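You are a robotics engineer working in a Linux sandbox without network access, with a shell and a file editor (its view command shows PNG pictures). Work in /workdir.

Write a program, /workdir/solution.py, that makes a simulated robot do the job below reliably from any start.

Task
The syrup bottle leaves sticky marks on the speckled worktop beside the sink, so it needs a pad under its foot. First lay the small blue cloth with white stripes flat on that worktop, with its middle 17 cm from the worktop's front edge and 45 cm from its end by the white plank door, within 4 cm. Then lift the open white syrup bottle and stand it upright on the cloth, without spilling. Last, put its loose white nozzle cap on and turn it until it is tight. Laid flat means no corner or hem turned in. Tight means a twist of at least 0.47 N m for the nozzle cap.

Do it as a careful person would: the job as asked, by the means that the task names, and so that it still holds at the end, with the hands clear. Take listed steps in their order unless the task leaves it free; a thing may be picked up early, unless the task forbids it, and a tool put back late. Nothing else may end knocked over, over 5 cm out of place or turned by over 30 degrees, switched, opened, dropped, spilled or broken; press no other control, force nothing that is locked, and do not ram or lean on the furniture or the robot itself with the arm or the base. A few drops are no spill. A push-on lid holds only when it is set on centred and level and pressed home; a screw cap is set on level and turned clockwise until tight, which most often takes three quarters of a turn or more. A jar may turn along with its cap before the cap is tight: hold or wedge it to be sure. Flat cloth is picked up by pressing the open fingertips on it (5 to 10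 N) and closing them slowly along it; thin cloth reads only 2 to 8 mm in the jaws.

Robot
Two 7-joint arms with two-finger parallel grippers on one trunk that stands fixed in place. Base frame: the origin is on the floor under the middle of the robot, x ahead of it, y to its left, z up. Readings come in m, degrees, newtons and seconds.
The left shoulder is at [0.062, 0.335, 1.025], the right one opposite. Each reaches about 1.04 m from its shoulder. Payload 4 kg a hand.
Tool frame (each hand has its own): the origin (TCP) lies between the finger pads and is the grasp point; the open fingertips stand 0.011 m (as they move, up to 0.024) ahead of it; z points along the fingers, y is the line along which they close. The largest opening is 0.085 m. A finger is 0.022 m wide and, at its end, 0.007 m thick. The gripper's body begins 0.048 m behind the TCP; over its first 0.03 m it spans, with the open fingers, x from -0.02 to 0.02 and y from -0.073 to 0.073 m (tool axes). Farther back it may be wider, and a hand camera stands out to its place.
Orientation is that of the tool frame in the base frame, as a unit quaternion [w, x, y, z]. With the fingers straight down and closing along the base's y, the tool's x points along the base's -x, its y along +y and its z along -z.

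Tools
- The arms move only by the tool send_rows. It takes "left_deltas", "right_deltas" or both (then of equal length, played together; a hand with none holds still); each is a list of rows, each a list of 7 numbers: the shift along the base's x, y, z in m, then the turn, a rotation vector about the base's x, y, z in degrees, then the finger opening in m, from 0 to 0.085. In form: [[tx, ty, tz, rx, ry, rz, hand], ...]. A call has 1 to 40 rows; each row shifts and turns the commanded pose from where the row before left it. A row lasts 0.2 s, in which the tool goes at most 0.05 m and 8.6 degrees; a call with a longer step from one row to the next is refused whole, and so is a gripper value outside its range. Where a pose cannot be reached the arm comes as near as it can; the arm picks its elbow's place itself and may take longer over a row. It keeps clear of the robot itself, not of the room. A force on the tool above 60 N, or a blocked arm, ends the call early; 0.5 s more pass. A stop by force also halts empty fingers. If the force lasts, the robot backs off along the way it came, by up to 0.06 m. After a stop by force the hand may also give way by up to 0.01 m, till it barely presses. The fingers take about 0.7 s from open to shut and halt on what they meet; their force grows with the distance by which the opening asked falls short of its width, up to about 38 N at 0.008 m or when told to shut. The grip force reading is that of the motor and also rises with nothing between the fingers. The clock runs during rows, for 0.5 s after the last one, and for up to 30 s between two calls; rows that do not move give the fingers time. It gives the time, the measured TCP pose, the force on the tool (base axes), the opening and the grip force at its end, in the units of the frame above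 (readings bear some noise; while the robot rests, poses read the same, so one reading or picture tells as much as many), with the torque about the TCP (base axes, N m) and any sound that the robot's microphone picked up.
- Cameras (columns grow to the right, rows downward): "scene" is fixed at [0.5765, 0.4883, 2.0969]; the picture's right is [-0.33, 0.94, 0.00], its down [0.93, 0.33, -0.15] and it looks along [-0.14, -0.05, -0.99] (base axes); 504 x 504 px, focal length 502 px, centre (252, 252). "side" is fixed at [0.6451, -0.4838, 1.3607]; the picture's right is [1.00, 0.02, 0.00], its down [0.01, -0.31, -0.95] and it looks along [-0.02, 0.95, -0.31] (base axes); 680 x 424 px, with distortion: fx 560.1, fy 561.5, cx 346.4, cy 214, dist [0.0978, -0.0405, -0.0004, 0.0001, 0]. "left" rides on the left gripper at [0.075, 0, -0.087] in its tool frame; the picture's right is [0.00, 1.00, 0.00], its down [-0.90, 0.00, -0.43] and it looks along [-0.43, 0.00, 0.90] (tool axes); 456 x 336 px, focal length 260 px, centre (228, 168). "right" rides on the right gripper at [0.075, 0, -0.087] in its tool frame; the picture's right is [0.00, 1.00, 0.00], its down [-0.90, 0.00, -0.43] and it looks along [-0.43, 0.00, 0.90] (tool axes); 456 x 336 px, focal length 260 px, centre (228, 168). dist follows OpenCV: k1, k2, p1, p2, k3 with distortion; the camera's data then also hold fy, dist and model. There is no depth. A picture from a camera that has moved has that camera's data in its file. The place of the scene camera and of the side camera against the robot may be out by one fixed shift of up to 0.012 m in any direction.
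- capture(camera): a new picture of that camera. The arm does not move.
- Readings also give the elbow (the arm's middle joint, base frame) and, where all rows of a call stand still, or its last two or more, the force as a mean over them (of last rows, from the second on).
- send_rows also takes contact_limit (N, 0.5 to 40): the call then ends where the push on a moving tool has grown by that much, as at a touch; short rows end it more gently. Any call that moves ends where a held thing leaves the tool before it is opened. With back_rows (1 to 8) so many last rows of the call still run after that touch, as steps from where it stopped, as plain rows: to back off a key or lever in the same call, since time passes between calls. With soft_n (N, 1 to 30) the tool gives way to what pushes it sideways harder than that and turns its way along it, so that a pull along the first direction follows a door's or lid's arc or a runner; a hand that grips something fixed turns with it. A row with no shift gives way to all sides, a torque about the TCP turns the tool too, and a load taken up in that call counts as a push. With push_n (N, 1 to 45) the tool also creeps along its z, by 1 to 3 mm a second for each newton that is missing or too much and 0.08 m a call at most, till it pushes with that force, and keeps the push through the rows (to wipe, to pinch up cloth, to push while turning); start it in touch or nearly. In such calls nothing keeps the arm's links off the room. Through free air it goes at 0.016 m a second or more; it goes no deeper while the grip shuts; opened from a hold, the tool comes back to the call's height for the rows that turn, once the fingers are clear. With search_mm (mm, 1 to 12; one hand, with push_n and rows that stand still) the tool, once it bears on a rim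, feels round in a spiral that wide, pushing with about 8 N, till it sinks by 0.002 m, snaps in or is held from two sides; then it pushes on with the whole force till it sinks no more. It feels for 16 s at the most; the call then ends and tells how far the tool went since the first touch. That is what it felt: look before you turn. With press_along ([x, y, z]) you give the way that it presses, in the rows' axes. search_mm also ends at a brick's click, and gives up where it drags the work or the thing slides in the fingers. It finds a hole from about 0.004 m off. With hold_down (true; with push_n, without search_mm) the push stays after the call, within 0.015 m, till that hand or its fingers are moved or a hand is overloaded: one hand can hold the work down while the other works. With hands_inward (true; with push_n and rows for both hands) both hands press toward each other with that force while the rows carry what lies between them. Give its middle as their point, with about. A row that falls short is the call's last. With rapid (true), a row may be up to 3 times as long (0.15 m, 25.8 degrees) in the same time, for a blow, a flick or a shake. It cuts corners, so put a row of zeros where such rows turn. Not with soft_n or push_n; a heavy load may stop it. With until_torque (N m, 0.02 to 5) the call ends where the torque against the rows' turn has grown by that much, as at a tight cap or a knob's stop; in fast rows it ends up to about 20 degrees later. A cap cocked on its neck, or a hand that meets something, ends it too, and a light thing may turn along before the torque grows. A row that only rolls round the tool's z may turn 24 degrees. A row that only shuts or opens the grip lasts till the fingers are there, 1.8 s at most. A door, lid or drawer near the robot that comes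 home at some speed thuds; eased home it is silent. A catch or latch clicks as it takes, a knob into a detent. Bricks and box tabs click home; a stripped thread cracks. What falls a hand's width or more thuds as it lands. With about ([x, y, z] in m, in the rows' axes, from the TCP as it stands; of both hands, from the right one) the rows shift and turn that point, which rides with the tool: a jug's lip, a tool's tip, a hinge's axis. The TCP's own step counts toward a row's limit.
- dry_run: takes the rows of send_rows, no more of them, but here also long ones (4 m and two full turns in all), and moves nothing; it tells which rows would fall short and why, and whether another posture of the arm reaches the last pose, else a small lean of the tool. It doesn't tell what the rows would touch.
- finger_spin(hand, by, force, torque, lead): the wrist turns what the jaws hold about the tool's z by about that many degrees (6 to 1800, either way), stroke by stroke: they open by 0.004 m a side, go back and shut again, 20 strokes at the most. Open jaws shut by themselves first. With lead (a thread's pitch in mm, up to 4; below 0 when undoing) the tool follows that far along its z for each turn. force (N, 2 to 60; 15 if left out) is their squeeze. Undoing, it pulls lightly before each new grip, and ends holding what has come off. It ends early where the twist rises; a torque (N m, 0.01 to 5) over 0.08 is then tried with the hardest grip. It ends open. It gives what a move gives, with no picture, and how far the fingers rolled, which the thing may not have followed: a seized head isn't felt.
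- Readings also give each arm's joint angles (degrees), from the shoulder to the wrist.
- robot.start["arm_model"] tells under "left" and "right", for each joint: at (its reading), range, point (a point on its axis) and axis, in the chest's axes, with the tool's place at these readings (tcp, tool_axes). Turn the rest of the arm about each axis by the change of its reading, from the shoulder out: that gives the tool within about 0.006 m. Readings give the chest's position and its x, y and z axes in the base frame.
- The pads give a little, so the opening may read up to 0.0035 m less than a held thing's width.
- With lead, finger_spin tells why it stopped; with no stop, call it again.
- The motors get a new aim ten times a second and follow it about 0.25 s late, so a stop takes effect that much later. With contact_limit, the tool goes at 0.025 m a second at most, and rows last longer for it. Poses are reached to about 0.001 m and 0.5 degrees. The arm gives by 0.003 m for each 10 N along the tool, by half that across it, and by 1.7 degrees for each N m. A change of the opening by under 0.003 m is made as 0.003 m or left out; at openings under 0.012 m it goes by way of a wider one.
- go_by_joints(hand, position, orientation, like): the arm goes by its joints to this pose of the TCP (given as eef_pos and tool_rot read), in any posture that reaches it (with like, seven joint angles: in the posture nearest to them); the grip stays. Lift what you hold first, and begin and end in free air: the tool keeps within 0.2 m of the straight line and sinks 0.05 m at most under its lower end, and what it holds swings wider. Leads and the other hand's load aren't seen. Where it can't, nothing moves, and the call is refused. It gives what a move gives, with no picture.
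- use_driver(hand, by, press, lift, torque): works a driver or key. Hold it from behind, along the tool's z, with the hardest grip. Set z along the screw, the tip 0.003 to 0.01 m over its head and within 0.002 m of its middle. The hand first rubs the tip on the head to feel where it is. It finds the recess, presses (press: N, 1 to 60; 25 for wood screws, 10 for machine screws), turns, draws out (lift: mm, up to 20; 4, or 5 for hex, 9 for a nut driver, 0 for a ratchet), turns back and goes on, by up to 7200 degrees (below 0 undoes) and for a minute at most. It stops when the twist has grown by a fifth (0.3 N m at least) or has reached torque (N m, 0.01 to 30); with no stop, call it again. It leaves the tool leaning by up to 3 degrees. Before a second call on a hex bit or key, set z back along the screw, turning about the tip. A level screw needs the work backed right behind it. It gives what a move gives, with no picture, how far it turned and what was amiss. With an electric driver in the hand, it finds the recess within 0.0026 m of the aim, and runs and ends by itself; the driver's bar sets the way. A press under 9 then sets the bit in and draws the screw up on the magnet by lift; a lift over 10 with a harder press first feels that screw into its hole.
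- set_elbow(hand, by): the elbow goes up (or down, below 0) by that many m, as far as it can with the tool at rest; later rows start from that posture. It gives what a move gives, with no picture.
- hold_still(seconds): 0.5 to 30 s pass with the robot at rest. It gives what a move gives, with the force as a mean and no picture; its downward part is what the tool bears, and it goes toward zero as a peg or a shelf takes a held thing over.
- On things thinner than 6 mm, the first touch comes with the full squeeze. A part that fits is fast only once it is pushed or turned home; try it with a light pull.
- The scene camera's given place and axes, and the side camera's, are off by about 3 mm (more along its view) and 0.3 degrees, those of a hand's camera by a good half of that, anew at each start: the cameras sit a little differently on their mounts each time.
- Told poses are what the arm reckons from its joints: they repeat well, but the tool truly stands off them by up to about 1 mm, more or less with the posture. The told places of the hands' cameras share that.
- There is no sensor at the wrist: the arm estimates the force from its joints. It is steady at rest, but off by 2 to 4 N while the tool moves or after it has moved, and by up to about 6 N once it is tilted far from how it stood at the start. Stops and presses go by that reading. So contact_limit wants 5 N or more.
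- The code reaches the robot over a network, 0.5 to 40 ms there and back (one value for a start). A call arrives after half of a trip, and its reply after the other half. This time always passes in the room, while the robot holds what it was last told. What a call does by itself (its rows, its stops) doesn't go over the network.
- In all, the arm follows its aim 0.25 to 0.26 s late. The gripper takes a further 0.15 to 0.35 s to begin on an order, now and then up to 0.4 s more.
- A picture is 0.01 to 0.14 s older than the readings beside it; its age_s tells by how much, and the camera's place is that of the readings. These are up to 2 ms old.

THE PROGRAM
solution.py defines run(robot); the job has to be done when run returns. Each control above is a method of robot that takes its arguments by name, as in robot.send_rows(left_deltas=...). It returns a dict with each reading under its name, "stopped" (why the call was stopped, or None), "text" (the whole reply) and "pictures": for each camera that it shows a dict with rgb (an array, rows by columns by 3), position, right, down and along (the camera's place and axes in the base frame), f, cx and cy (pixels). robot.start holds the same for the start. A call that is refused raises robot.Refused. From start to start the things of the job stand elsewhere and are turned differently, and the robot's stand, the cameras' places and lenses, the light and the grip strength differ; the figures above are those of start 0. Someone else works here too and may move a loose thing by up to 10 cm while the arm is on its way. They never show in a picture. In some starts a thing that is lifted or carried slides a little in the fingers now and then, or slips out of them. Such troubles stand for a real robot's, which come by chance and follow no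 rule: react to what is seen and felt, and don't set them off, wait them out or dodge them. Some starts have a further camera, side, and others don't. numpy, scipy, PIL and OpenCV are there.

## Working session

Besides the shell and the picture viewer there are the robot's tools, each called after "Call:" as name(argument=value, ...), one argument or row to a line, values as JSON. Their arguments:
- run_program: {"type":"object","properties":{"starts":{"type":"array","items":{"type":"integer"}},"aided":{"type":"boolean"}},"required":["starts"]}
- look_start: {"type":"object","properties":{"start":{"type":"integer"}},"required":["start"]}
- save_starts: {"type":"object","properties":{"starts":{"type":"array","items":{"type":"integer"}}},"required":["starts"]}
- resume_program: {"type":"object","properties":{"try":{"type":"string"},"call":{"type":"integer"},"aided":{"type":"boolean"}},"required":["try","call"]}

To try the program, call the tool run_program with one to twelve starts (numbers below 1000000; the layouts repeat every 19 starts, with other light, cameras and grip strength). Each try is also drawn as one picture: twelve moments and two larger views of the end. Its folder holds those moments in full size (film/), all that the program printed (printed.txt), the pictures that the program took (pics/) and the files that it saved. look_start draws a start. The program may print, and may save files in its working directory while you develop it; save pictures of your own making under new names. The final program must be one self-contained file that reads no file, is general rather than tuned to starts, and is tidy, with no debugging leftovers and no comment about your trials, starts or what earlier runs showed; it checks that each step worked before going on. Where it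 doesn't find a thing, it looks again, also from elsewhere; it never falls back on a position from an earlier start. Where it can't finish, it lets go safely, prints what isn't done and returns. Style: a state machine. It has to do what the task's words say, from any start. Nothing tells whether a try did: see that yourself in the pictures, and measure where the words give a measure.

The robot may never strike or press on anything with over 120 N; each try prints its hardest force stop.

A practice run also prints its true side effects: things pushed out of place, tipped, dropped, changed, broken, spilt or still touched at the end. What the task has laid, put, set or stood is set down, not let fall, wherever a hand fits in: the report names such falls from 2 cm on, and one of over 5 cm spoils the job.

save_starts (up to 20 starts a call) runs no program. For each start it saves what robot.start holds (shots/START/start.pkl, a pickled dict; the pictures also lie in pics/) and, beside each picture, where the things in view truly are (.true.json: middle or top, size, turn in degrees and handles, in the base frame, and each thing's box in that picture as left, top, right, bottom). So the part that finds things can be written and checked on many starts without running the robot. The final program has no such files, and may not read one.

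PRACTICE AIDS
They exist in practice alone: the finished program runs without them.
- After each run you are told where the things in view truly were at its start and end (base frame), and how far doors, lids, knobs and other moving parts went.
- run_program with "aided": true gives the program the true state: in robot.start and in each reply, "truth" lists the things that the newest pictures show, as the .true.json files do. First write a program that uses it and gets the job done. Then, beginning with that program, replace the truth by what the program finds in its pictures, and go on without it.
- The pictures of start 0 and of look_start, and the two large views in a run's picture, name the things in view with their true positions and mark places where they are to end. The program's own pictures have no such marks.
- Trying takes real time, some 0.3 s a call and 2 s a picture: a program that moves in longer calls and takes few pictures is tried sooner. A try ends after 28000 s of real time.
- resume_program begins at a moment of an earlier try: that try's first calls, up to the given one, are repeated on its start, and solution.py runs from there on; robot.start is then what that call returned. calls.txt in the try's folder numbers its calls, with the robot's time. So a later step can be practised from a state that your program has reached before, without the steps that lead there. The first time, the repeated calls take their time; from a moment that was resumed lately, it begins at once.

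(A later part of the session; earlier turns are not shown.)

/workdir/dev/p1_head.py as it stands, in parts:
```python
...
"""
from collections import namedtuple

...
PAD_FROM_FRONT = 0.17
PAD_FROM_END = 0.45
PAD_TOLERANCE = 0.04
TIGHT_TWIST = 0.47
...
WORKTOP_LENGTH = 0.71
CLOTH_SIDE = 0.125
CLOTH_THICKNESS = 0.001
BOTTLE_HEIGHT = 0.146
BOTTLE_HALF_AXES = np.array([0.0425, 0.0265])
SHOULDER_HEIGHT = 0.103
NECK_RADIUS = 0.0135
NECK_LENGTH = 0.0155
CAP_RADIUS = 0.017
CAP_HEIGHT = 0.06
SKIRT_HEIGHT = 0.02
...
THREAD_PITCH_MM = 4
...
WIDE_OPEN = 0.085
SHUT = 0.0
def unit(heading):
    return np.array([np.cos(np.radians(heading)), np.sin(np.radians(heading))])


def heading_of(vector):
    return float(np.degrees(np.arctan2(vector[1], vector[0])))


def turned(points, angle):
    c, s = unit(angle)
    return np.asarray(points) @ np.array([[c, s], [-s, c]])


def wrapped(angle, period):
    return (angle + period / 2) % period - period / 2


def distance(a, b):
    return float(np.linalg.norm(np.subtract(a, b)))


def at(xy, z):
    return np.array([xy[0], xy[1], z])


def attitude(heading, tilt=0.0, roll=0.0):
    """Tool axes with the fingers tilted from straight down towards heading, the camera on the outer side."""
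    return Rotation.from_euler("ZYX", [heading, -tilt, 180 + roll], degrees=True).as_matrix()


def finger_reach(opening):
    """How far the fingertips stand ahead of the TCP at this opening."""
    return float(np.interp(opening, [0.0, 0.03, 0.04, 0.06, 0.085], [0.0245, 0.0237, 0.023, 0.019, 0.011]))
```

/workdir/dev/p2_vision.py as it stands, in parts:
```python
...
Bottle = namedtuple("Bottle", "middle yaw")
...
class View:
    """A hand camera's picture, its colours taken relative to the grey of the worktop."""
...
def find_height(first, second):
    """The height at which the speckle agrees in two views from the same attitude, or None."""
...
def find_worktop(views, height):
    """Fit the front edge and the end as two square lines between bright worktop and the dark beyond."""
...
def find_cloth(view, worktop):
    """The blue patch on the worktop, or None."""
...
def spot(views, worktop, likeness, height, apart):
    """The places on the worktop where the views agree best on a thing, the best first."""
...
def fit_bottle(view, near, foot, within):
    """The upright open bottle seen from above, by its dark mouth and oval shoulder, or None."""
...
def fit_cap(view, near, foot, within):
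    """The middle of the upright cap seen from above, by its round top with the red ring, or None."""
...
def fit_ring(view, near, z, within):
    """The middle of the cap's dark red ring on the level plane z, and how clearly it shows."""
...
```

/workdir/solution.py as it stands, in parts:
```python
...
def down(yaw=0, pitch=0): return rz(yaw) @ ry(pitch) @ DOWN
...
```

```bash
cd /workdir/dev; sed -i 's/^from collections import namedtuple/from collections import Counter, namedtuple\nfrom enum import Enum, auto/' p1_head.py
cat > p3_arm.py <<'EOF'
# ---------------------------------------------------------------- arms

class Setback(Exception):
    """A step did not work out; the job goes on from a fresh look."""


class GiveUp(Exception):
    """The job cannot be finished."""


class Rig:
    """The robot and its newest readings."""

    def __init__(self, robot):
        self.robot = robot
        self.reading = robot.start

    def call(self, control, **arguments):
        try:
            self.reading = getattr(self.robot, control)(**arguments)
        except self.robot.Refused as refusal:
            raise Setback(f"{control} was refused: {refusal}")
        return self.reading


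class Arm:
    """One arm with its gripper and camera."""

    ROWS_A_CALL = 40
    TOUCH = 5.0

    def __init__(self, rig, side):
        self.rig, self.side = rig, side
        self.asked_opening = WIDE_OPEN
        self.mount_error = np.zeros(3)
        start = rig.reading
        model = start["arm_model"][side]
        shoulder, elbow, wrist = (np.array(model["point"][joint]) for joint in (1, 3, 5))
        self.shoulder = np.array(start["chest position"]) + shoulder @ np.array(start["chest axes"])
        self.span = distance(shoulder, elbow) + distance(elbow, wrist)
        self.hand_length = distance(wrist, model["tcp"])
        self.camera = self.axes.T @ (np.array(start["pictures"][side]["position"]) - self.position)

    def _read(self, name):
        return self.rig.reading[f"{self.side}_{name}"]

    @property
    def position(self):
        return np.array(self._read("eef_pos"))

    @property
    def axes(self):
        return Rotation.from_quat(np.roll(self._read("tool_rot"), -1)).as_matrix()

    @property
    def angles(self):
        """Heading, tilt and roll. The heading is cut where the wrist runs out of turn."""
        heading, pitch, roll = Rotation.from_matrix(self.axes).as_euler("ZYX", degrees=True)
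        return np.array([wrapped(heading - 30, 360) + 30, -pitch, wrapped(roll - 180, 360)])

    @property
    def opening(self):
        return self._read("gripper_width")

    @property
    def twist(self):
        """The torque on the tool about the upright."""
        return self._read("ft_torque")[2]

    def grips(self, width, slack=0.003):
        return self.asked_opening == SHUT and abs(self.opening - width) < slack

    def outward(self, xy):
        """The heading from the shoulder to a place."""
        return heading_of(xy[:2] - self.shoulder[:2])

    def reaches(self, position, heading, tilt):
        wrist = position - self.hand_length * attitude(heading, tilt)[:, 2]
        return distance(wrist, self.shoulder) < 0.955 * self.span

    def look(self):
        picture = self.rig.robot.capture(camera=self.side)["pictures"][self.side]
        return View(picture, self.position, self.axes, self.opening, self.mount_error)

    def send(self, rows, **options):
        """Play the rows; returns why they were stopped, or None."""
        for first in range(0, len(rows), self.ROWS_A_CALL):
            part = np.array(rows[first:first + self.ROWS_A_CALL], float).tolist()
            stopped = self.rig.call("send_rows", **{f"{self.side}_deltas": part}, **options)["stopped"]
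            if stopped:
                return stopped
        return None

    def _rows_to(self, position, heading, tilt, step, gently):
        start, axes = self.angles, self.axes
        turn = np.zeros(3) if heading is None else np.array([heading, tilt, 0.0]) - start
        shift = position - self.position
        count = max(np.linalg.norm(shift) / step, np.linalg.norm(turn) / (4.0 if gently else 7.0))
        shares = np.linspace(0, 1, int(count * (1.5 if gently else 1.0)) + 2)
        if gently:
            shares = shares ** 2 * (3 - 2 * shares)
        rows = []
        for before, share in zip(shares, shares[1:]):
            new_axes = attitude(*(start + share * turn))
            rotation = Rotation.from_matrix(new_axes @ axes.T).as_rotvec(degrees=True)
            rows.append([*(shift * (share - before)), *rotation, self.asked_opening])
            axes = new_axes
        return rows

    def move(self, position, heading=None, tilt=0.0, opening=None, step=0.04, gently=False, **options):
        """Go straight to a pose through free air; without a heading the attitude stays."""
        if opening is not None:
            self.asked_opening = opening
        stopped = self.send(self._rows_to(position, heading, tilt, step, gently), **options)
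        if stopped or distance(self.position, position) > 0.008:
            raise Setback(f"the {self.side} hand did not get through: {stopped or 'out of reach'}")

    def settle(self, position, heading, tilt=0.0):
        """Take out what is left of the error at a pose that matters."""
        if distance(self.position, position) > 0.0004:
            self.move(position, heading, tilt)

    def rise(self, z, step=0.02):
        if self.position[2] < z - 0.002:
            self.move(at(self.position, z), step=step)

    def feel_down(self, z):
        """Sink slowly towards the height z; tells whether something was met."""
        rows = self._rows_to(at(self.position, z), None, 0.0, 0.004, False)
        return self.send(rows, contact_limit=self.TOUCH) is not None

    def stay(self, rows=3, **options):
        return self.send([[0, 0, 0, 0, 0, 0, self.asked_opening]] * rows, **options)

    def set_opening(self, opening):
        self.asked_opening = opening
        self.stay(1)

    def close_on(self, width):
        """Shut on a thing of this width, slowly for the last of the way; tells whether it is held."""
        self.send([[0, 0, 0, 0, 0, 0, width + gap] for gap in (0.016, 0.012, 0.008, 0.004, 0.0)])
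        self.set_opening(SHUT)
        return self.grips(width)


EOF
cat > p4_plan.py <<'EOF'
# ---------------------------------------------------------------- room to move

Slide = namedtuple("Slide", "touch shift heading tilt")

SLIDING_OPENING = 0.06
CLEARANCE = 0.01


def box_points(x_range, y_range):
    xs, ys = (np.linspace(low, high, int((high - low) / 0.012) + 2) for low, high in (x_range, y_range))
    return np.stack(np.meshgrid(xs, ys), -1).reshape(-1, 2)


def hand_points(heading, tilt, opening):
    """Points all over the gripper and its camera, from the TCP in base axes."""
    tip, wide = finger_reach(opening), opening / 2
    boxes = [((-0.011, 0.011), (-wide - 0.01, wide + 0.01), (tip, -0.015)),
             ((-0.02, 0.02), (-wide - 0.03, wide + 0.03), (-0.02, -0.05, -0.08)),
             ((-0.038, 0.038), (-0.038, 0.038), (-0.085, -0.12, -0.16)),
             ((0.03, 0.095), (-0.02, 0.02), (-0.068, -0.105)),
             ((-0.065, -0.03), (-0.018, 0.018), (-0.11, -0.15))]
    points = [(x, y, z) for x_range, y_range, levels in boxes for x, y in box_points(x_range, y_range) for z in levels]
    return np.array(points) @ attitude(heading, tilt).T


def gap_to_bottle(points, bottle):
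    """The least level distance from the points to the bottle's oval."""
    if bottle is None or not len(points):
        return np.inf
    local = turned(points[..., :2].reshape(-1, 2) - bottle.middle, -bottle.yaw)
    radius = np.linalg.norm(local, axis=1)
    return float(np.min(radius - radius / np.maximum(np.linalg.norm(local / BOTTLE_HALF_AXES, axis=1), 1e-9)))


def gap_to_cap(points, cap):
    if cap is None or not len(points):
        return np.inf
    return float(np.min(np.linalg.norm(points[..., :2] - cap, axis=-1))) - CAP_RADIUS


def swept(points, shift):
    """The points at steps along a level shift."""
    shares = np.linspace(0, 1, int(np.linalg.norm(shift) / 0.01) + 2)
    return np.vstack([points[:, :2] + share * shift for share in shares])


def cloth_points(cloth):
    half = CLOTH_SIDE / 2 + 0.002
    side = heading_of(cloth.outline[1] - cloth.outline[0])
    return cloth.middle + turned(box_points((-half, half), (-half, half)), side)


def slide_options(arm, cloth, goal, floor):
    """Ways to draw the cloth to the goal by its leading half, the plainest first.

    Each comes with the ground that the cloth covers and the ground that the hand passes over.
    """
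    offsets = [np.zeros(2)] + [radius * unit(angle) for radius in (0.009, 0.018) for angle in range(0, 360, 30)]
    for offset in offsets:
        shift = goal + offset - cloth.middle
        touch = cloth.middle + 0.033 * unit(heading_of(shift))
        square = wrapped(heading_of(shift) - arm.outward(touch), 180) + arm.outward(touch)
        for heading in (square, square - 25, square + 25):
            tilt = next((t for t in (0, 10, 20, 30, 40) if arm.reaches(at(touch, floor + 0.05), heading, t)), None)
            if tilt is not None:
                hand = hand_points(heading, tilt, SLIDING_OPENING)
                hand = hand - finger_reach(SLIDING_OPENING) * attitude(heading, tilt)[:, 2]
                low_parts = touch + hand[hand[:, 2] < BOTTLE_HEIGHT + CLEARANCE, :2]
                yield Slide(touch, shift, heading, tilt), swept(cloth_points(cloth), shift), swept(low_parts, shift)


EOF
cat > p5_job.py <<'EOF'
# ---------------------------------------------------------------- the job

class State(Enum):
    MEASURE_WORKTOP = auto()
    ASSESS = auto()
    PLAN_SLIDE = auto()
    SLIDE_CLOTH = auto()
    GRIP_BOTTLE = auto()
    CARRY_BOTTLE = auto()
    CHECK_BOTTLE = auto()
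    CLEAR_CAP = auto()
    GRIP_CAP = auto()
    HOLD_BOTTLE = auto()
    SEAT_CAP = auto()
    TIGHTEN = auto()
    LET_GO = auto()
    FINAL_CHECK = auto()
    RECOVER = auto()
    DONE = auto()


class Job:
    """The state machine. Each state's method does its step, checks it and returns the next state."""

    MOST_VISITS = 12
    # Poses of the left hand (position, heading, tilt) from which its camera overlooks the worktop.
    LOOKOUTS = (((0.42, 0.60, 1.26), 90, 28), ((0.45, 0.42, 1.26), 0, 35), ((0.36, 0.30, 1.26), 0, 35))
    OTHER_LOOKOUTS = (((0.36, 0.56, 1.26), 0, 35), ((0.55, 0.55, 1.24), 40, 40), ((0.52, 0.33, 1.24), -10, 35))
    SAFE_HEIGHT = BOTTLE_HEIGHT + 0.06
    NECK_GRIP_TILT = 30
    HOLDING_TILT = 80

    def __init__(self, robot):
        self.rig = Rig(robot)
        self.left, self.right = Arm(self.rig, "left"), Arm(self.rig, "right")
        self.worktop = self.goal = None
        self.overview = []
        self.cloth = self.bottle = self.cap = None
        self.slide = self.bottle_target = None
        self.cap_heading = self.cap_hang = self.ring_in_hand = None
        self.hold = None
        self.height_felt = self.camera_trued = self.cap_seated = False
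        self.done = {"cloth laid": False, "bottle stood on the cloth": False, "cap tight": False}

    def run(self):
        state, visits = State.MEASURE_WORKTOP, Counter()
        try:
            while state is not State.DONE:
                visits[state] += 1
                if visits[state] > self.MOST_VISITS:
                    raise GiveUp(f"{state.name} keeps coming round")
                try:
                    state = getattr(self, state.name.lower())()
                except Setback as setback:
                    print(f"{state.name}: {setback}")
                    state = State.RECOVER
        except GiveUp as reason:
            print(f"Giving up: {reason}")
            self.free_hands_safely()
        missing = [step for step, done in self.done.items() if not done]
        print("Not done: " + ", ".join(missing) if missing else "The job is done.")

    # ---- looking

    @property
    def floor(self):
        return self.worktop.height

    def travel(self, position, heading, tilt=0.0, opening=None):
        """Take the left hand to a pose by a way that passes over the bottle."""
        safe = self.floor + self.SAFE_HEIGHT
        self.left.rise(safe if distance(self.left.position[:2], position[:2]) > 0.015 else position[2])
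        if position[2] < safe - 0.002 < self.left.position[2]:
            self.left.move(at(position, safe), heading, tilt, opening)
        self.left.move(position, heading, tilt, opening)

    def views_from(self, lookouts):
        views = []
        for position, heading, tilt in lookouts:
            self.left.move(np.array(position), heading, tilt)
            views.append(self.left.look())
        return views

    def look_over(self, lookouts):
        self.left.rise(self.floor + self.SAFE_HEIGHT)
        self.overview = self.views_from(lookouts)

    def look_down(self, xy, height, heading=None):
        """A view from this height straight above a place, the hand tilted as far as its reach asks."""
        heading = self.left.outward(xy) if heading is None else heading
        for tilt in (12, 20, 30, 40, 50):
            position = at(xy, self.floor + height) - attitude(heading, tilt) @ self.left.camera
            if self.left.reaches(at(position, max(position[2], self.floor + self.SAFE_HEIGHT)), heading, tilt):
                break
        self.travel(position, heading, tilt)
        return self.left.look()

    def guesses(self, last_seen, spot_in):
        """Places to look for a thing: where it was last, then what ever wider looks suggest."""
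        if last_seen is not None:
            yield last_seen
        else:
            yield from spot_in(self.overview)
        for lookouts in (self.LOOKOUTS, self.OTHER_LOOKOUTS):
            self.look_over(lookouts)
            yield from spot_in(self.overview)

    def spot_cloth(self, views):
        found = [cloth for cloth in (find_cloth(view, self.worktop) for view in views) if cloth]
        return [cloth.middle for cloth in sorted(found, key=lambda cloth: not cloth.whole)[:1]]

    def spot_bottle(self, views):
        return spot(views, self.worktop, bottle_likeness, SHOULDER_HEIGHT, 0.07)

    def spot_cap(self, views):
        places = spot(views, self.worktop, cap_likeness, SKIRT_HEIGHT, 0.04)
        return sorted(places, key=lambda place: gap_to_bottle(place, self.bottle) < 0.04)

    def locate_cloth(self):
        for guess in self.guesses(self.cloth and self.cloth.middle, self.spot_cloth):
            for _ in range(3):
                cloth = find_cloth(self.look_down(guess, 0.33), self.worktop)
                if cloth is None:
                    break
                if cloth.whole and distance(cloth.middle, guess) < 0.04:
                    self.cloth = cloth
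                    return
                guess = cloth.middle
        raise GiveUp("the cloth is not to be seen")

    def locate_bottle(self, heading=None):
        for guess in self.guesses(self.bottle and self.bottle.middle, self.spot_bottle):
            for _ in range(4):
                view = self.look_down(guess, BOTTLE_HEIGHT + 0.16, heading)
                bottle = fit_bottle(view, guess, self.floor, 0.11)
                if bottle is None:
                    break
                if distance(bottle.middle, guess) < 0.008:
                    self.bottle = bottle
                    return view
                guess = bottle.middle
        raise GiveUp("the bottle is not to be seen standing")

    def locate_cap(self):
        for guess in self.guesses(self.cap, self.spot_cap):
            for _ in range(3):
                cap = fit_cap(self.look_down(guess, 0.29), guess, self.floor, 0.11)
                if cap is None:
                    break
                if distance(cap, guess) < 0.015:
                    self.cap = cap
                    return
                guess = cap
        raise GiveUp("the cap is not to be seen standing")

    def true_camera(self):
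        """Find how far the left camera sits off its given place, by the bottle's mouth seen from two sides."""
        self.left.mount_error = np.zeros(3)
        seen = []
        for turn in (80, -80):
            self.locate_bottle(self.left.outward(self.bottle.middle) + turn)
            seen.append((self.bottle.middle, self.left.axes[:2, :2]))
        (first, first_axes), (second, second_axes) = seen
        error = np.linalg.solve(first_axes - second_axes, second - first)
        if np.linalg.norm(error) > 0.006:
            raise Setback("the bottle has moved between two looks")
        self.left.mount_error = at(error, 0.0)
        self.bottle = self.bottle._replace(middle=second + second_axes @ error)
        self.camera_trued = True

    def cloth_is_laid(self):
        return self.cloth.flat and distance(self.cloth.middle, self.goal) < 0.6 * PAD_TOLERANCE

    def bottle_is_on_cloth(self):
        return distance(self.bottle.middle, self.cloth.middle) < 0.018

    def holding_heading(self):
        """The way the bottle's long axis points, away from the right shoulder."""
        outward = self.right.outward(self.bottle.middle)
        return outward + wrapped(self.bottle.yaw - outward, 180)

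    def free_place(self, near, other):
        """The nearest place that is well off the cloth, its way to the goal and the other thing."""
        way = swept(cloth_points(self.cloth), self.goal - self.cloth.middle)
        places = [self.worktop.place(*local) for local in box_points((0.1, 0.35), (0.15, WORKTOP_LENGTH - 0.07))]
        for place in sorted(places, key=lambda place: distance(place, near)):
            if np.linalg.norm(way - place, axis=1).min() > 0.08 and distance(place, other) > 0.15:
                return place
        raise GiveUp("there is no free place on the worktop")

    # ---- the cloth

    def measure_worktop(self):
        views = self.views_from(self.LOOKOUTS)
        height = find_height(*views[1:])
        self.worktop = height and find_worktop(views, height)
        if not self.worktop:
            views += self.views_from(self.OTHER_LOOKOUTS)
            height = height or find_height(views[1], views[3])
            self.worktop = height and find_worktop(views, height)
        if not self.worktop:
            raise GiveUp("the worktop's edges are not to be seen")
        self.goal = self.worktop.place(PAD_FROM_FRONT, PAD_FROM_END)
        self.overview = views
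        return State.ASSESS

    def assess(self):
        """Find the three things and go on with the first step that is still open."""
        self.locate_bottle()
        self.locate_cap()
        return State.PLAN_SLIDE

    def plan_slide(self):
        self.locate_cloth()
        self.done["cloth laid"] = self.cloth_is_laid()
        if self.done["cloth laid"]:
            if self.bottle_is_on_cloth():
                return State.CHECK_BOTTLE
            if distance(self.cap, self.cloth.middle) < 0.09:
                return State.CLEAR_CAP
            self.bottle_target = None
            return State.GRIP_BOTTLE
        bottle_in_way = True
        for slide, under_cloth, under_hand in slide_options(self.left, self.cloth, self.goal, self.floor):
            if gap_to_bottle(np.vstack([under_cloth, under_hand]), self.bottle) > CLEARANCE:
                bottle_in_way = False
                if gap_to_cap(under_cloth, self.cap) > CLEARANCE:
                    self.slide = slide
                    return State.SLIDE_CLOTH
        if not bottle_in_way:
            return State.CLEAR_CAP
        self.bottle_target = self.free_place(self.bottle.middle, self.cap)
        return State.GRIP_BOTTLE

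    def slide_cloth(self):
        """Draw the cloth along the worktop under two fingertips, which keeps it flat."""
        touch, shift, heading, tilt = self.slide
        arm, along = self.left, attitude(heading, tilt)[:, 2]
        low_edge = 0.011 * np.sin(np.radians(tilt))
        contact = at(touch, self.floor + CLOTH_THICKNESS + low_edge) - finger_reach(SLIDING_OPENING) * along
        above = contact + [0, 0, 0.1]
        if arm.reaches(at(contact, self.floor + self.SAFE_HEIGHT), heading, tilt):
            self.travel(above, heading, tilt, SLIDING_OPENING)
        else:
            self.travel(above, heading, tilt + 20, SLIDING_OPENING)
        cloth = find_cloth(arm.look(), self.worktop)
        if cloth is None or distance(cloth.middle, self.cloth.middle) > 0.02:
            raise Setback("the cloth is no longer where it was")
        arm.move(contact + [0, 0, 0.025], heading, tilt, step=0.02)
        if not arm.feel_down(contact[2] - 0.012) or abs(arm.position[2] - contact[2]) > 0.009:
            raise Setback("the fingertips did not meet the cloth at the worktop's height")
        if not self.height_felt:
            self.worktop.height += arm.position[2] - contact[2]
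            self.height_felt = True
        press = {"push_n": 4, "press_along": [0, 0, -1]}
        arm.stay(3, **press)
        count = min(int(np.linalg.norm(shift) / 0.009) + 1, Arm.ROWS_A_CALL)
        stopped = arm.send([[*(shift / count), 0, 0, 0, 0, SLIDING_OPENING]] * count, **press)
        arm.rise(contact[2] + 0.03, step=0.01)
        if stopped:
            raise Setback(f"the slide was stopped: {stopped}")
        self.cloth = self.cloth._replace(middle=self.cloth.middle + shift)
        arm.rise(self.floor + self.SAFE_HEIGHT)
        arm.set_opening(WIDE_OPEN)
        return State.PLAN_SLIDE

    # ---- the bottle

    def neck_grip(self, xy, heading):
        """Where the TCP stands when the fingertips hold the neck just above the shoulder."""
        tips = at(xy, self.floor + BOTTLE_HEIGHT - NECK_LENGTH + 0.002)
        return tips - finger_reach(2 * NECK_RADIUS) * attitude(heading, self.NECK_GRIP_TILT)[:, 2]

    def bottle_turn(self):
        """The turn that points the bottle's long axis at the right shoulder once it is on the cloth."""
        if self.bottle_target is not None:
            return 0.0
        return wrapped(self.right.outward(self.cloth.middle) - self.bottle.yaw, 180)

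    def grip_bottle(self):
        arm, tilt = self.left, self.NECK_GRIP_TILT
        self.locate_bottle()
        middle = self.bottle.middle
        outward = arm.outward(middle)
        headings = (outward - share * self.bottle_turn() for share in (0.5, 0.25))
        heading = next((h for h in headings if arm.reaches(self.neck_grip(middle, h) + [0, 0, 0.05], h, tilt)), outward)
        grip = self.neck_grip(middle, heading)
        self.travel(grip + [0, 0, 0.05], heading, tilt, 0.06)
        for position in (grip + [0, 0, 0.02], grip):
            bottle = fit_bottle(arm.look(), middle, self.floor, 0.02)
            if bottle is None or distance(bottle.middle, middle) > 0.006:
                raise Setback("the bottle is no longer where it was")
            arm.move(position, heading, tilt, step=0.008)
        if not arm.close_on(2 * NECK_RADIUS - 0.0005):
            raise Setback("the fingers did not close on the neck")
        return State.CARRY_BOTTLE

    def carry_bottle(self):
        """Lift the bottle, carry it upright and low, and stand it down."""
        arm, tilt = self.left, self.NECK_GRIP_TILT
        target = self.cloth.middle if self.bottle_target is None else self.bottle_target
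        way = swept(self.bottle.middle[None], target - self.bottle.middle)
        lift = 0.03 if gap_to_cap(way, self.cap) > BOTTLE_HALF_AXES[0] + 2 * CLEARANCE else CAP_HEIGHT + 0.025
        turn = self.bottle_turn()
        heading = arm.angles[0] + turn
        arm.move(arm.position + [0, 0, lift], step=0.01, gently=True)
        arm.move(self.neck_grip(target, heading) + [0, 0, lift], heading, tilt, step=0.018, gently=True)
        self.bottle = Bottle(target, self.bottle.yaw + turn)
        self.stand_bottle()
        if self.bottle_target is not None:
            self.locate_bottle()
            return State.PLAN_SLIDE
        return State.CHECK_BOTTLE

    def stand_bottle(self):
        arm = self.left
        arm.feel_down(self.neck_grip(arm.position, 0)[2] - 0.008)
        arm.set_opening(0.06)
        arm.rise(self.floor + self.SAFE_HEIGHT)
        arm.set_opening(WIDE_OPEN)

    def check_bottle(self):
        view = self.locate_bottle()
        cloth = find_cloth(view, self.worktop)
        if cloth is None or not cloth.whole or not cloth.flat:
            self.locate_cloth()
        else:
            self.cloth = cloth
        self.done["cloth laid"] = self.cloth_is_laid()
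        self.done["bottle stood on the cloth"] = self.bottle_is_on_cloth()
        if not (self.done["cloth laid"] and self.done["bottle stood on the cloth"]):
            return State.PLAN_SLIDE
        if abs(self.holding_heading() - self.right.outward(self.bottle.middle)) > 15:
            self.bottle_target = None
            return State.GRIP_BOTTLE
        if not self.camera_trued:
            self.true_camera()
        return State.GRIP_CAP

    # ---- the cap

    def take_cap(self):
        """Grip the standing cap by its skirt from straight above."""
        arm = self.left
        self.locate_cap()
        outward, height = arm.outward(self.cap), self.floor + finger_reach(2 * CAP_RADIUS) + 0.003

        def room(heading):
            hand = at(self.cap, height) + hand_points(heading, 0, 0.06)
            return min(gap_to_bottle(hand, self.bottle), 0.05)

        heading = max((outward + turn for turn in (0, -30, 30, -60, 60, -90, 90)), key=room)
        if room(heading) < CLEARANCE / 2:
            raise GiveUp("the cap stands too close to the bottle")
        near = 0.18 if distance(self.cap, self.bottle.middle) > 0.135 else 0.29
        cap = fit_cap(self.look_down(self.cap, near, heading), self.cap, self.floor, 0.03)
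        if cap is None or distance(cap, self.cap) > 0.008:
            raise Setback("the cap is no longer where it was")
        self.cap = cap
        self.travel(at(cap, height + 0.055), heading, 0, 0.06)
        arm.move(at(cap, height + 0.01), heading, step=0.012)
        arm.move(at(cap, height), heading, step=0.004)
        arm.settle(at(cap, height), heading)
        self.cap_heading, self.cap_hang = heading, arm.position[2] - self.floor
        if not arm.close_on(2 * CAP_RADIUS):
            raise Setback("the fingers did not close on the cap")
        self.ring_in_hand = self.see_ring_in_hand(arm.look())

    def see_ring_in_hand(self, view):
        """Where the held cap's ring shows, from the TCP along and across the hand's heading."""
        tcp = self.left.position
        ring, strength = fit_ring(view, tcp[:2], tcp[2] - self.cap_hang + SKIRT_HEIGHT, 0.012)
        return turned(ring - tcp[:2], -self.left.angles[0])

    def stand_cap(self, place):
        arm = self.left
        self.travel(at(place, self.floor + self.cap_hang + 0.03), arm.outward(place))
        arm.feel_down(self.floor + self.cap_hang - 0.005)
        arm.set_opening(0.06)
        self.cap = place
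        arm.rise(self.floor + self.SAFE_HEIGHT)
        arm.set_opening(WIDE_OPEN)

    def clear_cap(self):
        self.take_cap()
        self.stand_cap(self.free_place(self.cap, self.bottle.middle))
        return State.ASSESS

    def grip_cap(self):
        self.take_cap()
        return State.HOLD_BOTTLE

    def hold_bottle(self):
        """Take the bottle by its flat sides with the right hand, coming along its long axis."""
        arm = self.right
        self.locate_bottle()
        if not self.bottle_is_on_cloth():
            raise Setback("the bottle has left the cloth")
        heading = self.holding_heading()
        axes = attitude(heading, self.HOLDING_TILT)
        grip = at(self.bottle.middle, self.floor + 0.06) - 0.008 * axes[:, 2]
        before = grip - 0.09 * axes[:, 2]
        clear = before + [0, 0, 0.07]
        if distance(arm.position, clear) > 0.1:
            # Elbow up and the wrist bent back, with all joints well inside their ranges.
            posture = [arm.outward(grip), 45, 0, 95, 0, -40, 0]
            orientation = np.roll(Rotation.from_matrix(axes).as_quat(), 1).tolist()
            self.rig.call("go_by_joints", hand="right", position=clear.tolist(), orientation=orientation, like=posture)
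        self.hold = (before, clear)
        arm.move(before, heading, self.HOLDING_TILT, step=0.02)
        arm.move(grip, heading, self.HOLDING_TILT, step=0.012)
        if not arm.close_on(2 * BOTTLE_HALF_AXES[1] - 0.0025):
            raise Setback("the right hand did not close on the bottle")
        return State.SEAT_CAP

    def seat_cap(self):
        """Lower the cap level over the neck, feeling round for it where it meets the rim."""
        arm = self.left
        heading = arm.outward(self.bottle.middle) - 20
        for _ in range(3):
            view = self.locate_bottle(heading)
            if not arm.grips(2 * CAP_RADIUS):
                raise Setback("the cap has slipped out")
            on_rim = at(self.bottle.middle, self.floor + CLOTH_THICKNESS + BOTTLE_HEIGHT + self.cap_hang)
            self.travel(on_rim + [0, 0, 0.02], heading)
            arm.settle(on_rim + [0, 0, 0.02], heading)
            slid = self.see_ring_in_hand(arm.look()) - self.ring_in_hand
            print("slid", slid)
            on_rim[2] += slid[0] / 0.73
            arm.feel_down(on_rim[2] - 0.02)
            print("depth", on_rim[2] - arm.position[2])
            if on_rim[2] - arm.position[2] < 0.008:
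                arm.stay(5, push_n=6, search_mm=5)
                print("depth after search", on_rim[2] - arm.position[2])
            if on_rim[2] - arm.position[2] > 0.008 and arm.grips(2 * CAP_RADIUS):
                self.cap_seated = True
                return State.TIGHTEN
        raise Setback("the cap does not go over the neck")

    def tighten(self):
        arm = self.left
        start = arm.position[2]
        arm.stay(3, push_n=5)
        reply = self.rig.call("finger_spin", hand="left", by=720, force=20, torque=1.3 * TIGHT_TWIST, lead=THREAD_PITCH_MM)
        print([k for k in reply["text"].split("\n") if not k.startswith(("left_", "right_", "chest", "time"))], start - arm.position[2])
        if not arm.close_on(2 * CAP_RADIUS):
            raise Setback("the fingers lost the cap")
        arm.stay(3)
        rest = arm.twist, self.right.twist
        for _ in range(10):
            arm.send([[0, 0, 0, 0, 0, -1.5, SHUT], [0, 0, 0, 0, 0, 0, SHUT], [0, 0, 0, 0, 0, 0, SHUT]])
            twist = (arm.twist - rest[0] + rest[1] - self.right.twist) / 2
            print("twist", round(arm.twist - rest[0], 2), round(rest[1] - self.right.twist, 2))
            if twist > 1.5 * TIGHT_TWIST:
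                self.done["cap tight"] = True
                break
        return State.LET_GO

    # ---- the end

    def withdraw_right(self):
        if self.hold is not None:
            self.right.set_opening(WIDE_OPEN)
            for position in self.hold:
                self.right.move(position, step=0.015)
            self.hold = None

    def let_go(self):
        self.left.set_opening(0.055)
        self.left.rise(self.floor + BOTTLE_HEIGHT + CAP_HEIGHT + 0.04)
        self.left.set_opening(WIDE_OPEN)
        self.withdraw_right()
        return State.FINAL_CHECK

    def final_check(self):
        view = self.look_down(self.bottle.middle, 0.38)
        print("final", fit_cap(view, self.bottle.middle, self.floor + 0.13, 0.03), find_cloth(view, self.worktop))
        return State.DONE

    def free_hands(self):
        """Stand down what the left hand holds, and take both hands clear."""
        arm = self.left
        if self.cap_seated:
            arm.set_opening(0.055)
        elif arm.grips(2 * CAP_RADIUS) and self.cap_hang is not None:
            arm.rise(self.floor + self.SAFE_HEIGHT)
            self.withdraw_right()
            self.stand_cap(self.free_place(self.cap, self.bottle.middle))
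        elif arm.grips(2 * NECK_RADIUS):
            self.stand_bottle()
        elif arm.asked_opening == SHUT:
            arm.set_opening(0.06)
        if self.worktop:
            arm.rise(self.floor + self.SAFE_HEIGHT + (0.04 if self.cap_seated else 0.0))
        arm.set_opening(WIDE_OPEN)
        self.withdraw_right()

    def free_hands_safely(self):
        try:
            self.free_hands()
        except (Setback, GiveUp) as trouble:
            print(f"While letting go: {trouble}")

    def recover(self):
        self.free_hands()
        return State.ASSESS if self.worktop else State.MEASURE_WORKTOP


def run(robot):
    Job(robot).run()
EOF
cat > hook.py <<'EOF'


# ======== development hook
import builtins, pickle, time, traceback
_LOG = open('log.txt', 'w')
_DATA = []
_J = {}
def print(*a, **k):
    t = _J['job'].rig.reading['time_s'] if 'job' in _J else 0
    builtins.print(f'[{t:6.1f}]', *a, **k, file=_LOG, flush=True)
np.set_printoptions(precision=4, suppress=True, linewidth=200)
def _truth(rep):
    for x in rep.get('truth') or []:
        if x['name'] in ('dish cloth', 'syrup bottle', 'nozzle cap', 'left counter worktop'):
            _J.setdefault('truth', {})[x['name']] = x
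def _look(self):
    rep = self.rig.robot.capture(camera=self.side); _truth(rep)
    pic = rep['pictures'][self.side]
    _DATA.append(dict(tag=_J.get('state'), cam=self.side, pic=pic, truth=dict(_J.get('truth', {})), err=self.mount_error.copy(),
                      state={k: v for k, v in self.rig.reading.items() if k not in ('pictures', 'truth', 'text', 'arm_model')}))
    tr = _J.get('truth')
    if tr: print('   look', len(_DATA) - 1, {k.split()[-1]: (v['centre'], v.get('yaw'), v.get('tilt')) for k, v in tr.items() if 'centre' in v})
    return View(pic, self.position, self.axes, self.opening, self.mount_error)
Arm.look = _look
_call = Rig.call
def _logcall(self, control, **kw):
    rep = _call(self, control, **kw)
    ex = [k[:170] for k in rep['text'].split('\n') if not k.startswith(('left_', 'right_', 'chest', 'time', 'left joints allow', 'right joints allow')) and 'changed by as much' not in k]
    if ex: print('   !', control, ex)
    return rep
Rig.call = _logcall
def _wrap(name):
    f = getattr(Job, name)
    def g(self):
        _J['state'] = name
        print(name.upper(), '| look#', len(_DATA), 'cloth', self.cloth and self.cloth.middle, 'bottle', self.bottle and (self.bottle.middle, self.bottle.yaw), 'cap', self.cap, 'floor', self.worktop and round(self.floor, 4), 'w', self.left.opening, 'err', self.left.mount_error[:2])
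        return f(self)
    setattr(Job, name, g)
for _s in State:
    if _s is not State.DONE: _wrap(_s.name.lower())
def run(robot):
    _truth(robot.start)
    job = _J['job'] = Job(robot)
    try: job.run(); print('goal', job.goal)
    except Exception: print(traceback.format_exc()); raise
    finally: pickle.dump(_DATA, open('log.pkl', 'wb'))
EOF
cat > build.sh <<'EOF'
#!/bin/bash
cd /workdir/dev
cat p1_head.py p2_vision.py p3_arm.py p4_plan.py p5_job.py > core.py
if [ "$1" = final ]; then cp core.py ../solution.py; else cat core.py hook.py $@ > ../solution.py; fi
python3 -m py_compile ../solution.py && rm -rf ../__pycache__
EOF
chmod +x build.sh; ./build.sh
```

```text
(no output)
```

Call:
run_program(
  starts=[20,28],
  aided=true,
)

```text
start 20: the program ran to its end; ended at 184 s after 95 calls; force stops 0; side effects: none; picture: runs/010_start20/film.png
truly, at the start (base frame, m): dish cloth middle [0.654, 0.397, 0.911], its own corners [[0.591, 0.465, 0.913], [0.589, 0.34, 0.912], [0.713, 0.331, 0.911], [0.716, 0.457, 0.912]], 100% lying open; left counter worktop top [0.588, 0.518, 0.91], turned -90.0 degrees; syrup bottle middle [0.455, 0.571, 0.983], turned -73.0 degrees; nozzle cap middle [0.43, 0.26, 0.94], turned 90.0 degrees; tap spout middle [0.75, -0.129, 1.182], turned to 0.0 degrees (shut 0.0, open 60.0)
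truly, at the end (base frame, m): dish cloth middle [0.45, 0.418, 0.911], its own corners [[0.39, 0.487, 0.913], [0.383, 0.362, 0.912], [0.507, 0.35, 0.911], [0.514, 0.476, 0.912]], 100% lying open; left counter worktop top [0.588, 0.518, 0.91], turned -90.0 degrees; syrup bottle middle [0.448, 0.417, 0.984], turned -129.0 degrees; nozzle cap middle [0.448, 0.417, 1.07], turned 92.0 degrees
truly, parts that move: tap spout turns from 0 (shut) to 60 (open) degrees: 0 at the start, 0 to 0 on the way, 0 at the end; second light switch rocker turns from -7 (shut) to 7 (open) degrees: 7 at the start, 7 to 7 on the way, 7 at the end; light switch rocker turns from -7 (shut) to 7 (open) degrees: 7 at the start, 7 to 7 on the way, 7 at the end; fridge switch rocker turns from -7 (shut) to 7 (open) degrees: 7 at the start, 7 to 7 on the way, 7 at the end

start 28: the program ran to its end; ended at 162 s after 93 calls; force stops 0; side effects: none; picture: runs/010_start28/film.png
truly, at the start (base frame, m): dish cloth middle [0.753, 0.397, 0.911], its own corners [[0.691, 0.465, 0.913], [0.688, 0.34, 0.912], [0.813, 0.332, 0.911], [0.815, 0.457, 0.912]], 100% lying open; left counter worktop top [0.688, 0.518, 0.91], turned -90.0 degrees; syrup bottle middle [0.632, 0.525, 0.983], turned 4.0 degrees; nozzle cap middle [0.53, 0.26, 0.94], turned 90.0 degrees; tap spout middle [0.85, -0.129, 1.182], turned to 0.0 degrees (shut 0.0, open 60.0)
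truly, at the end (base frame, m): dish cloth middle [0.545, 0.427, 0.911], its own corners [[0.483, 0.495, 0.913], [0.481, 0.37, 0.912], [0.605, 0.361, 0.911], [0.607, 0.487, 0.912]], 100% lying open; left counter worktop top [0.688, 0.518, 0.91], turned -90.0 degrees; syrup bottle middle [0.548, 0.423, 0.984], turned 55.0 degrees; nozzle cap middle [0.548, 0.422, 1.07], turned 93.0 degrees
truly, parts that move: tap spout turns from 0 (shut) to 60 (open) degrees: 0 at the start, 0 to 0 on the way, 0 at the end; light switch rocker turns from -7 (shut) to 7 (open) degrees: 7 at the start, 7 to 7 on the way, 7 at the end
```

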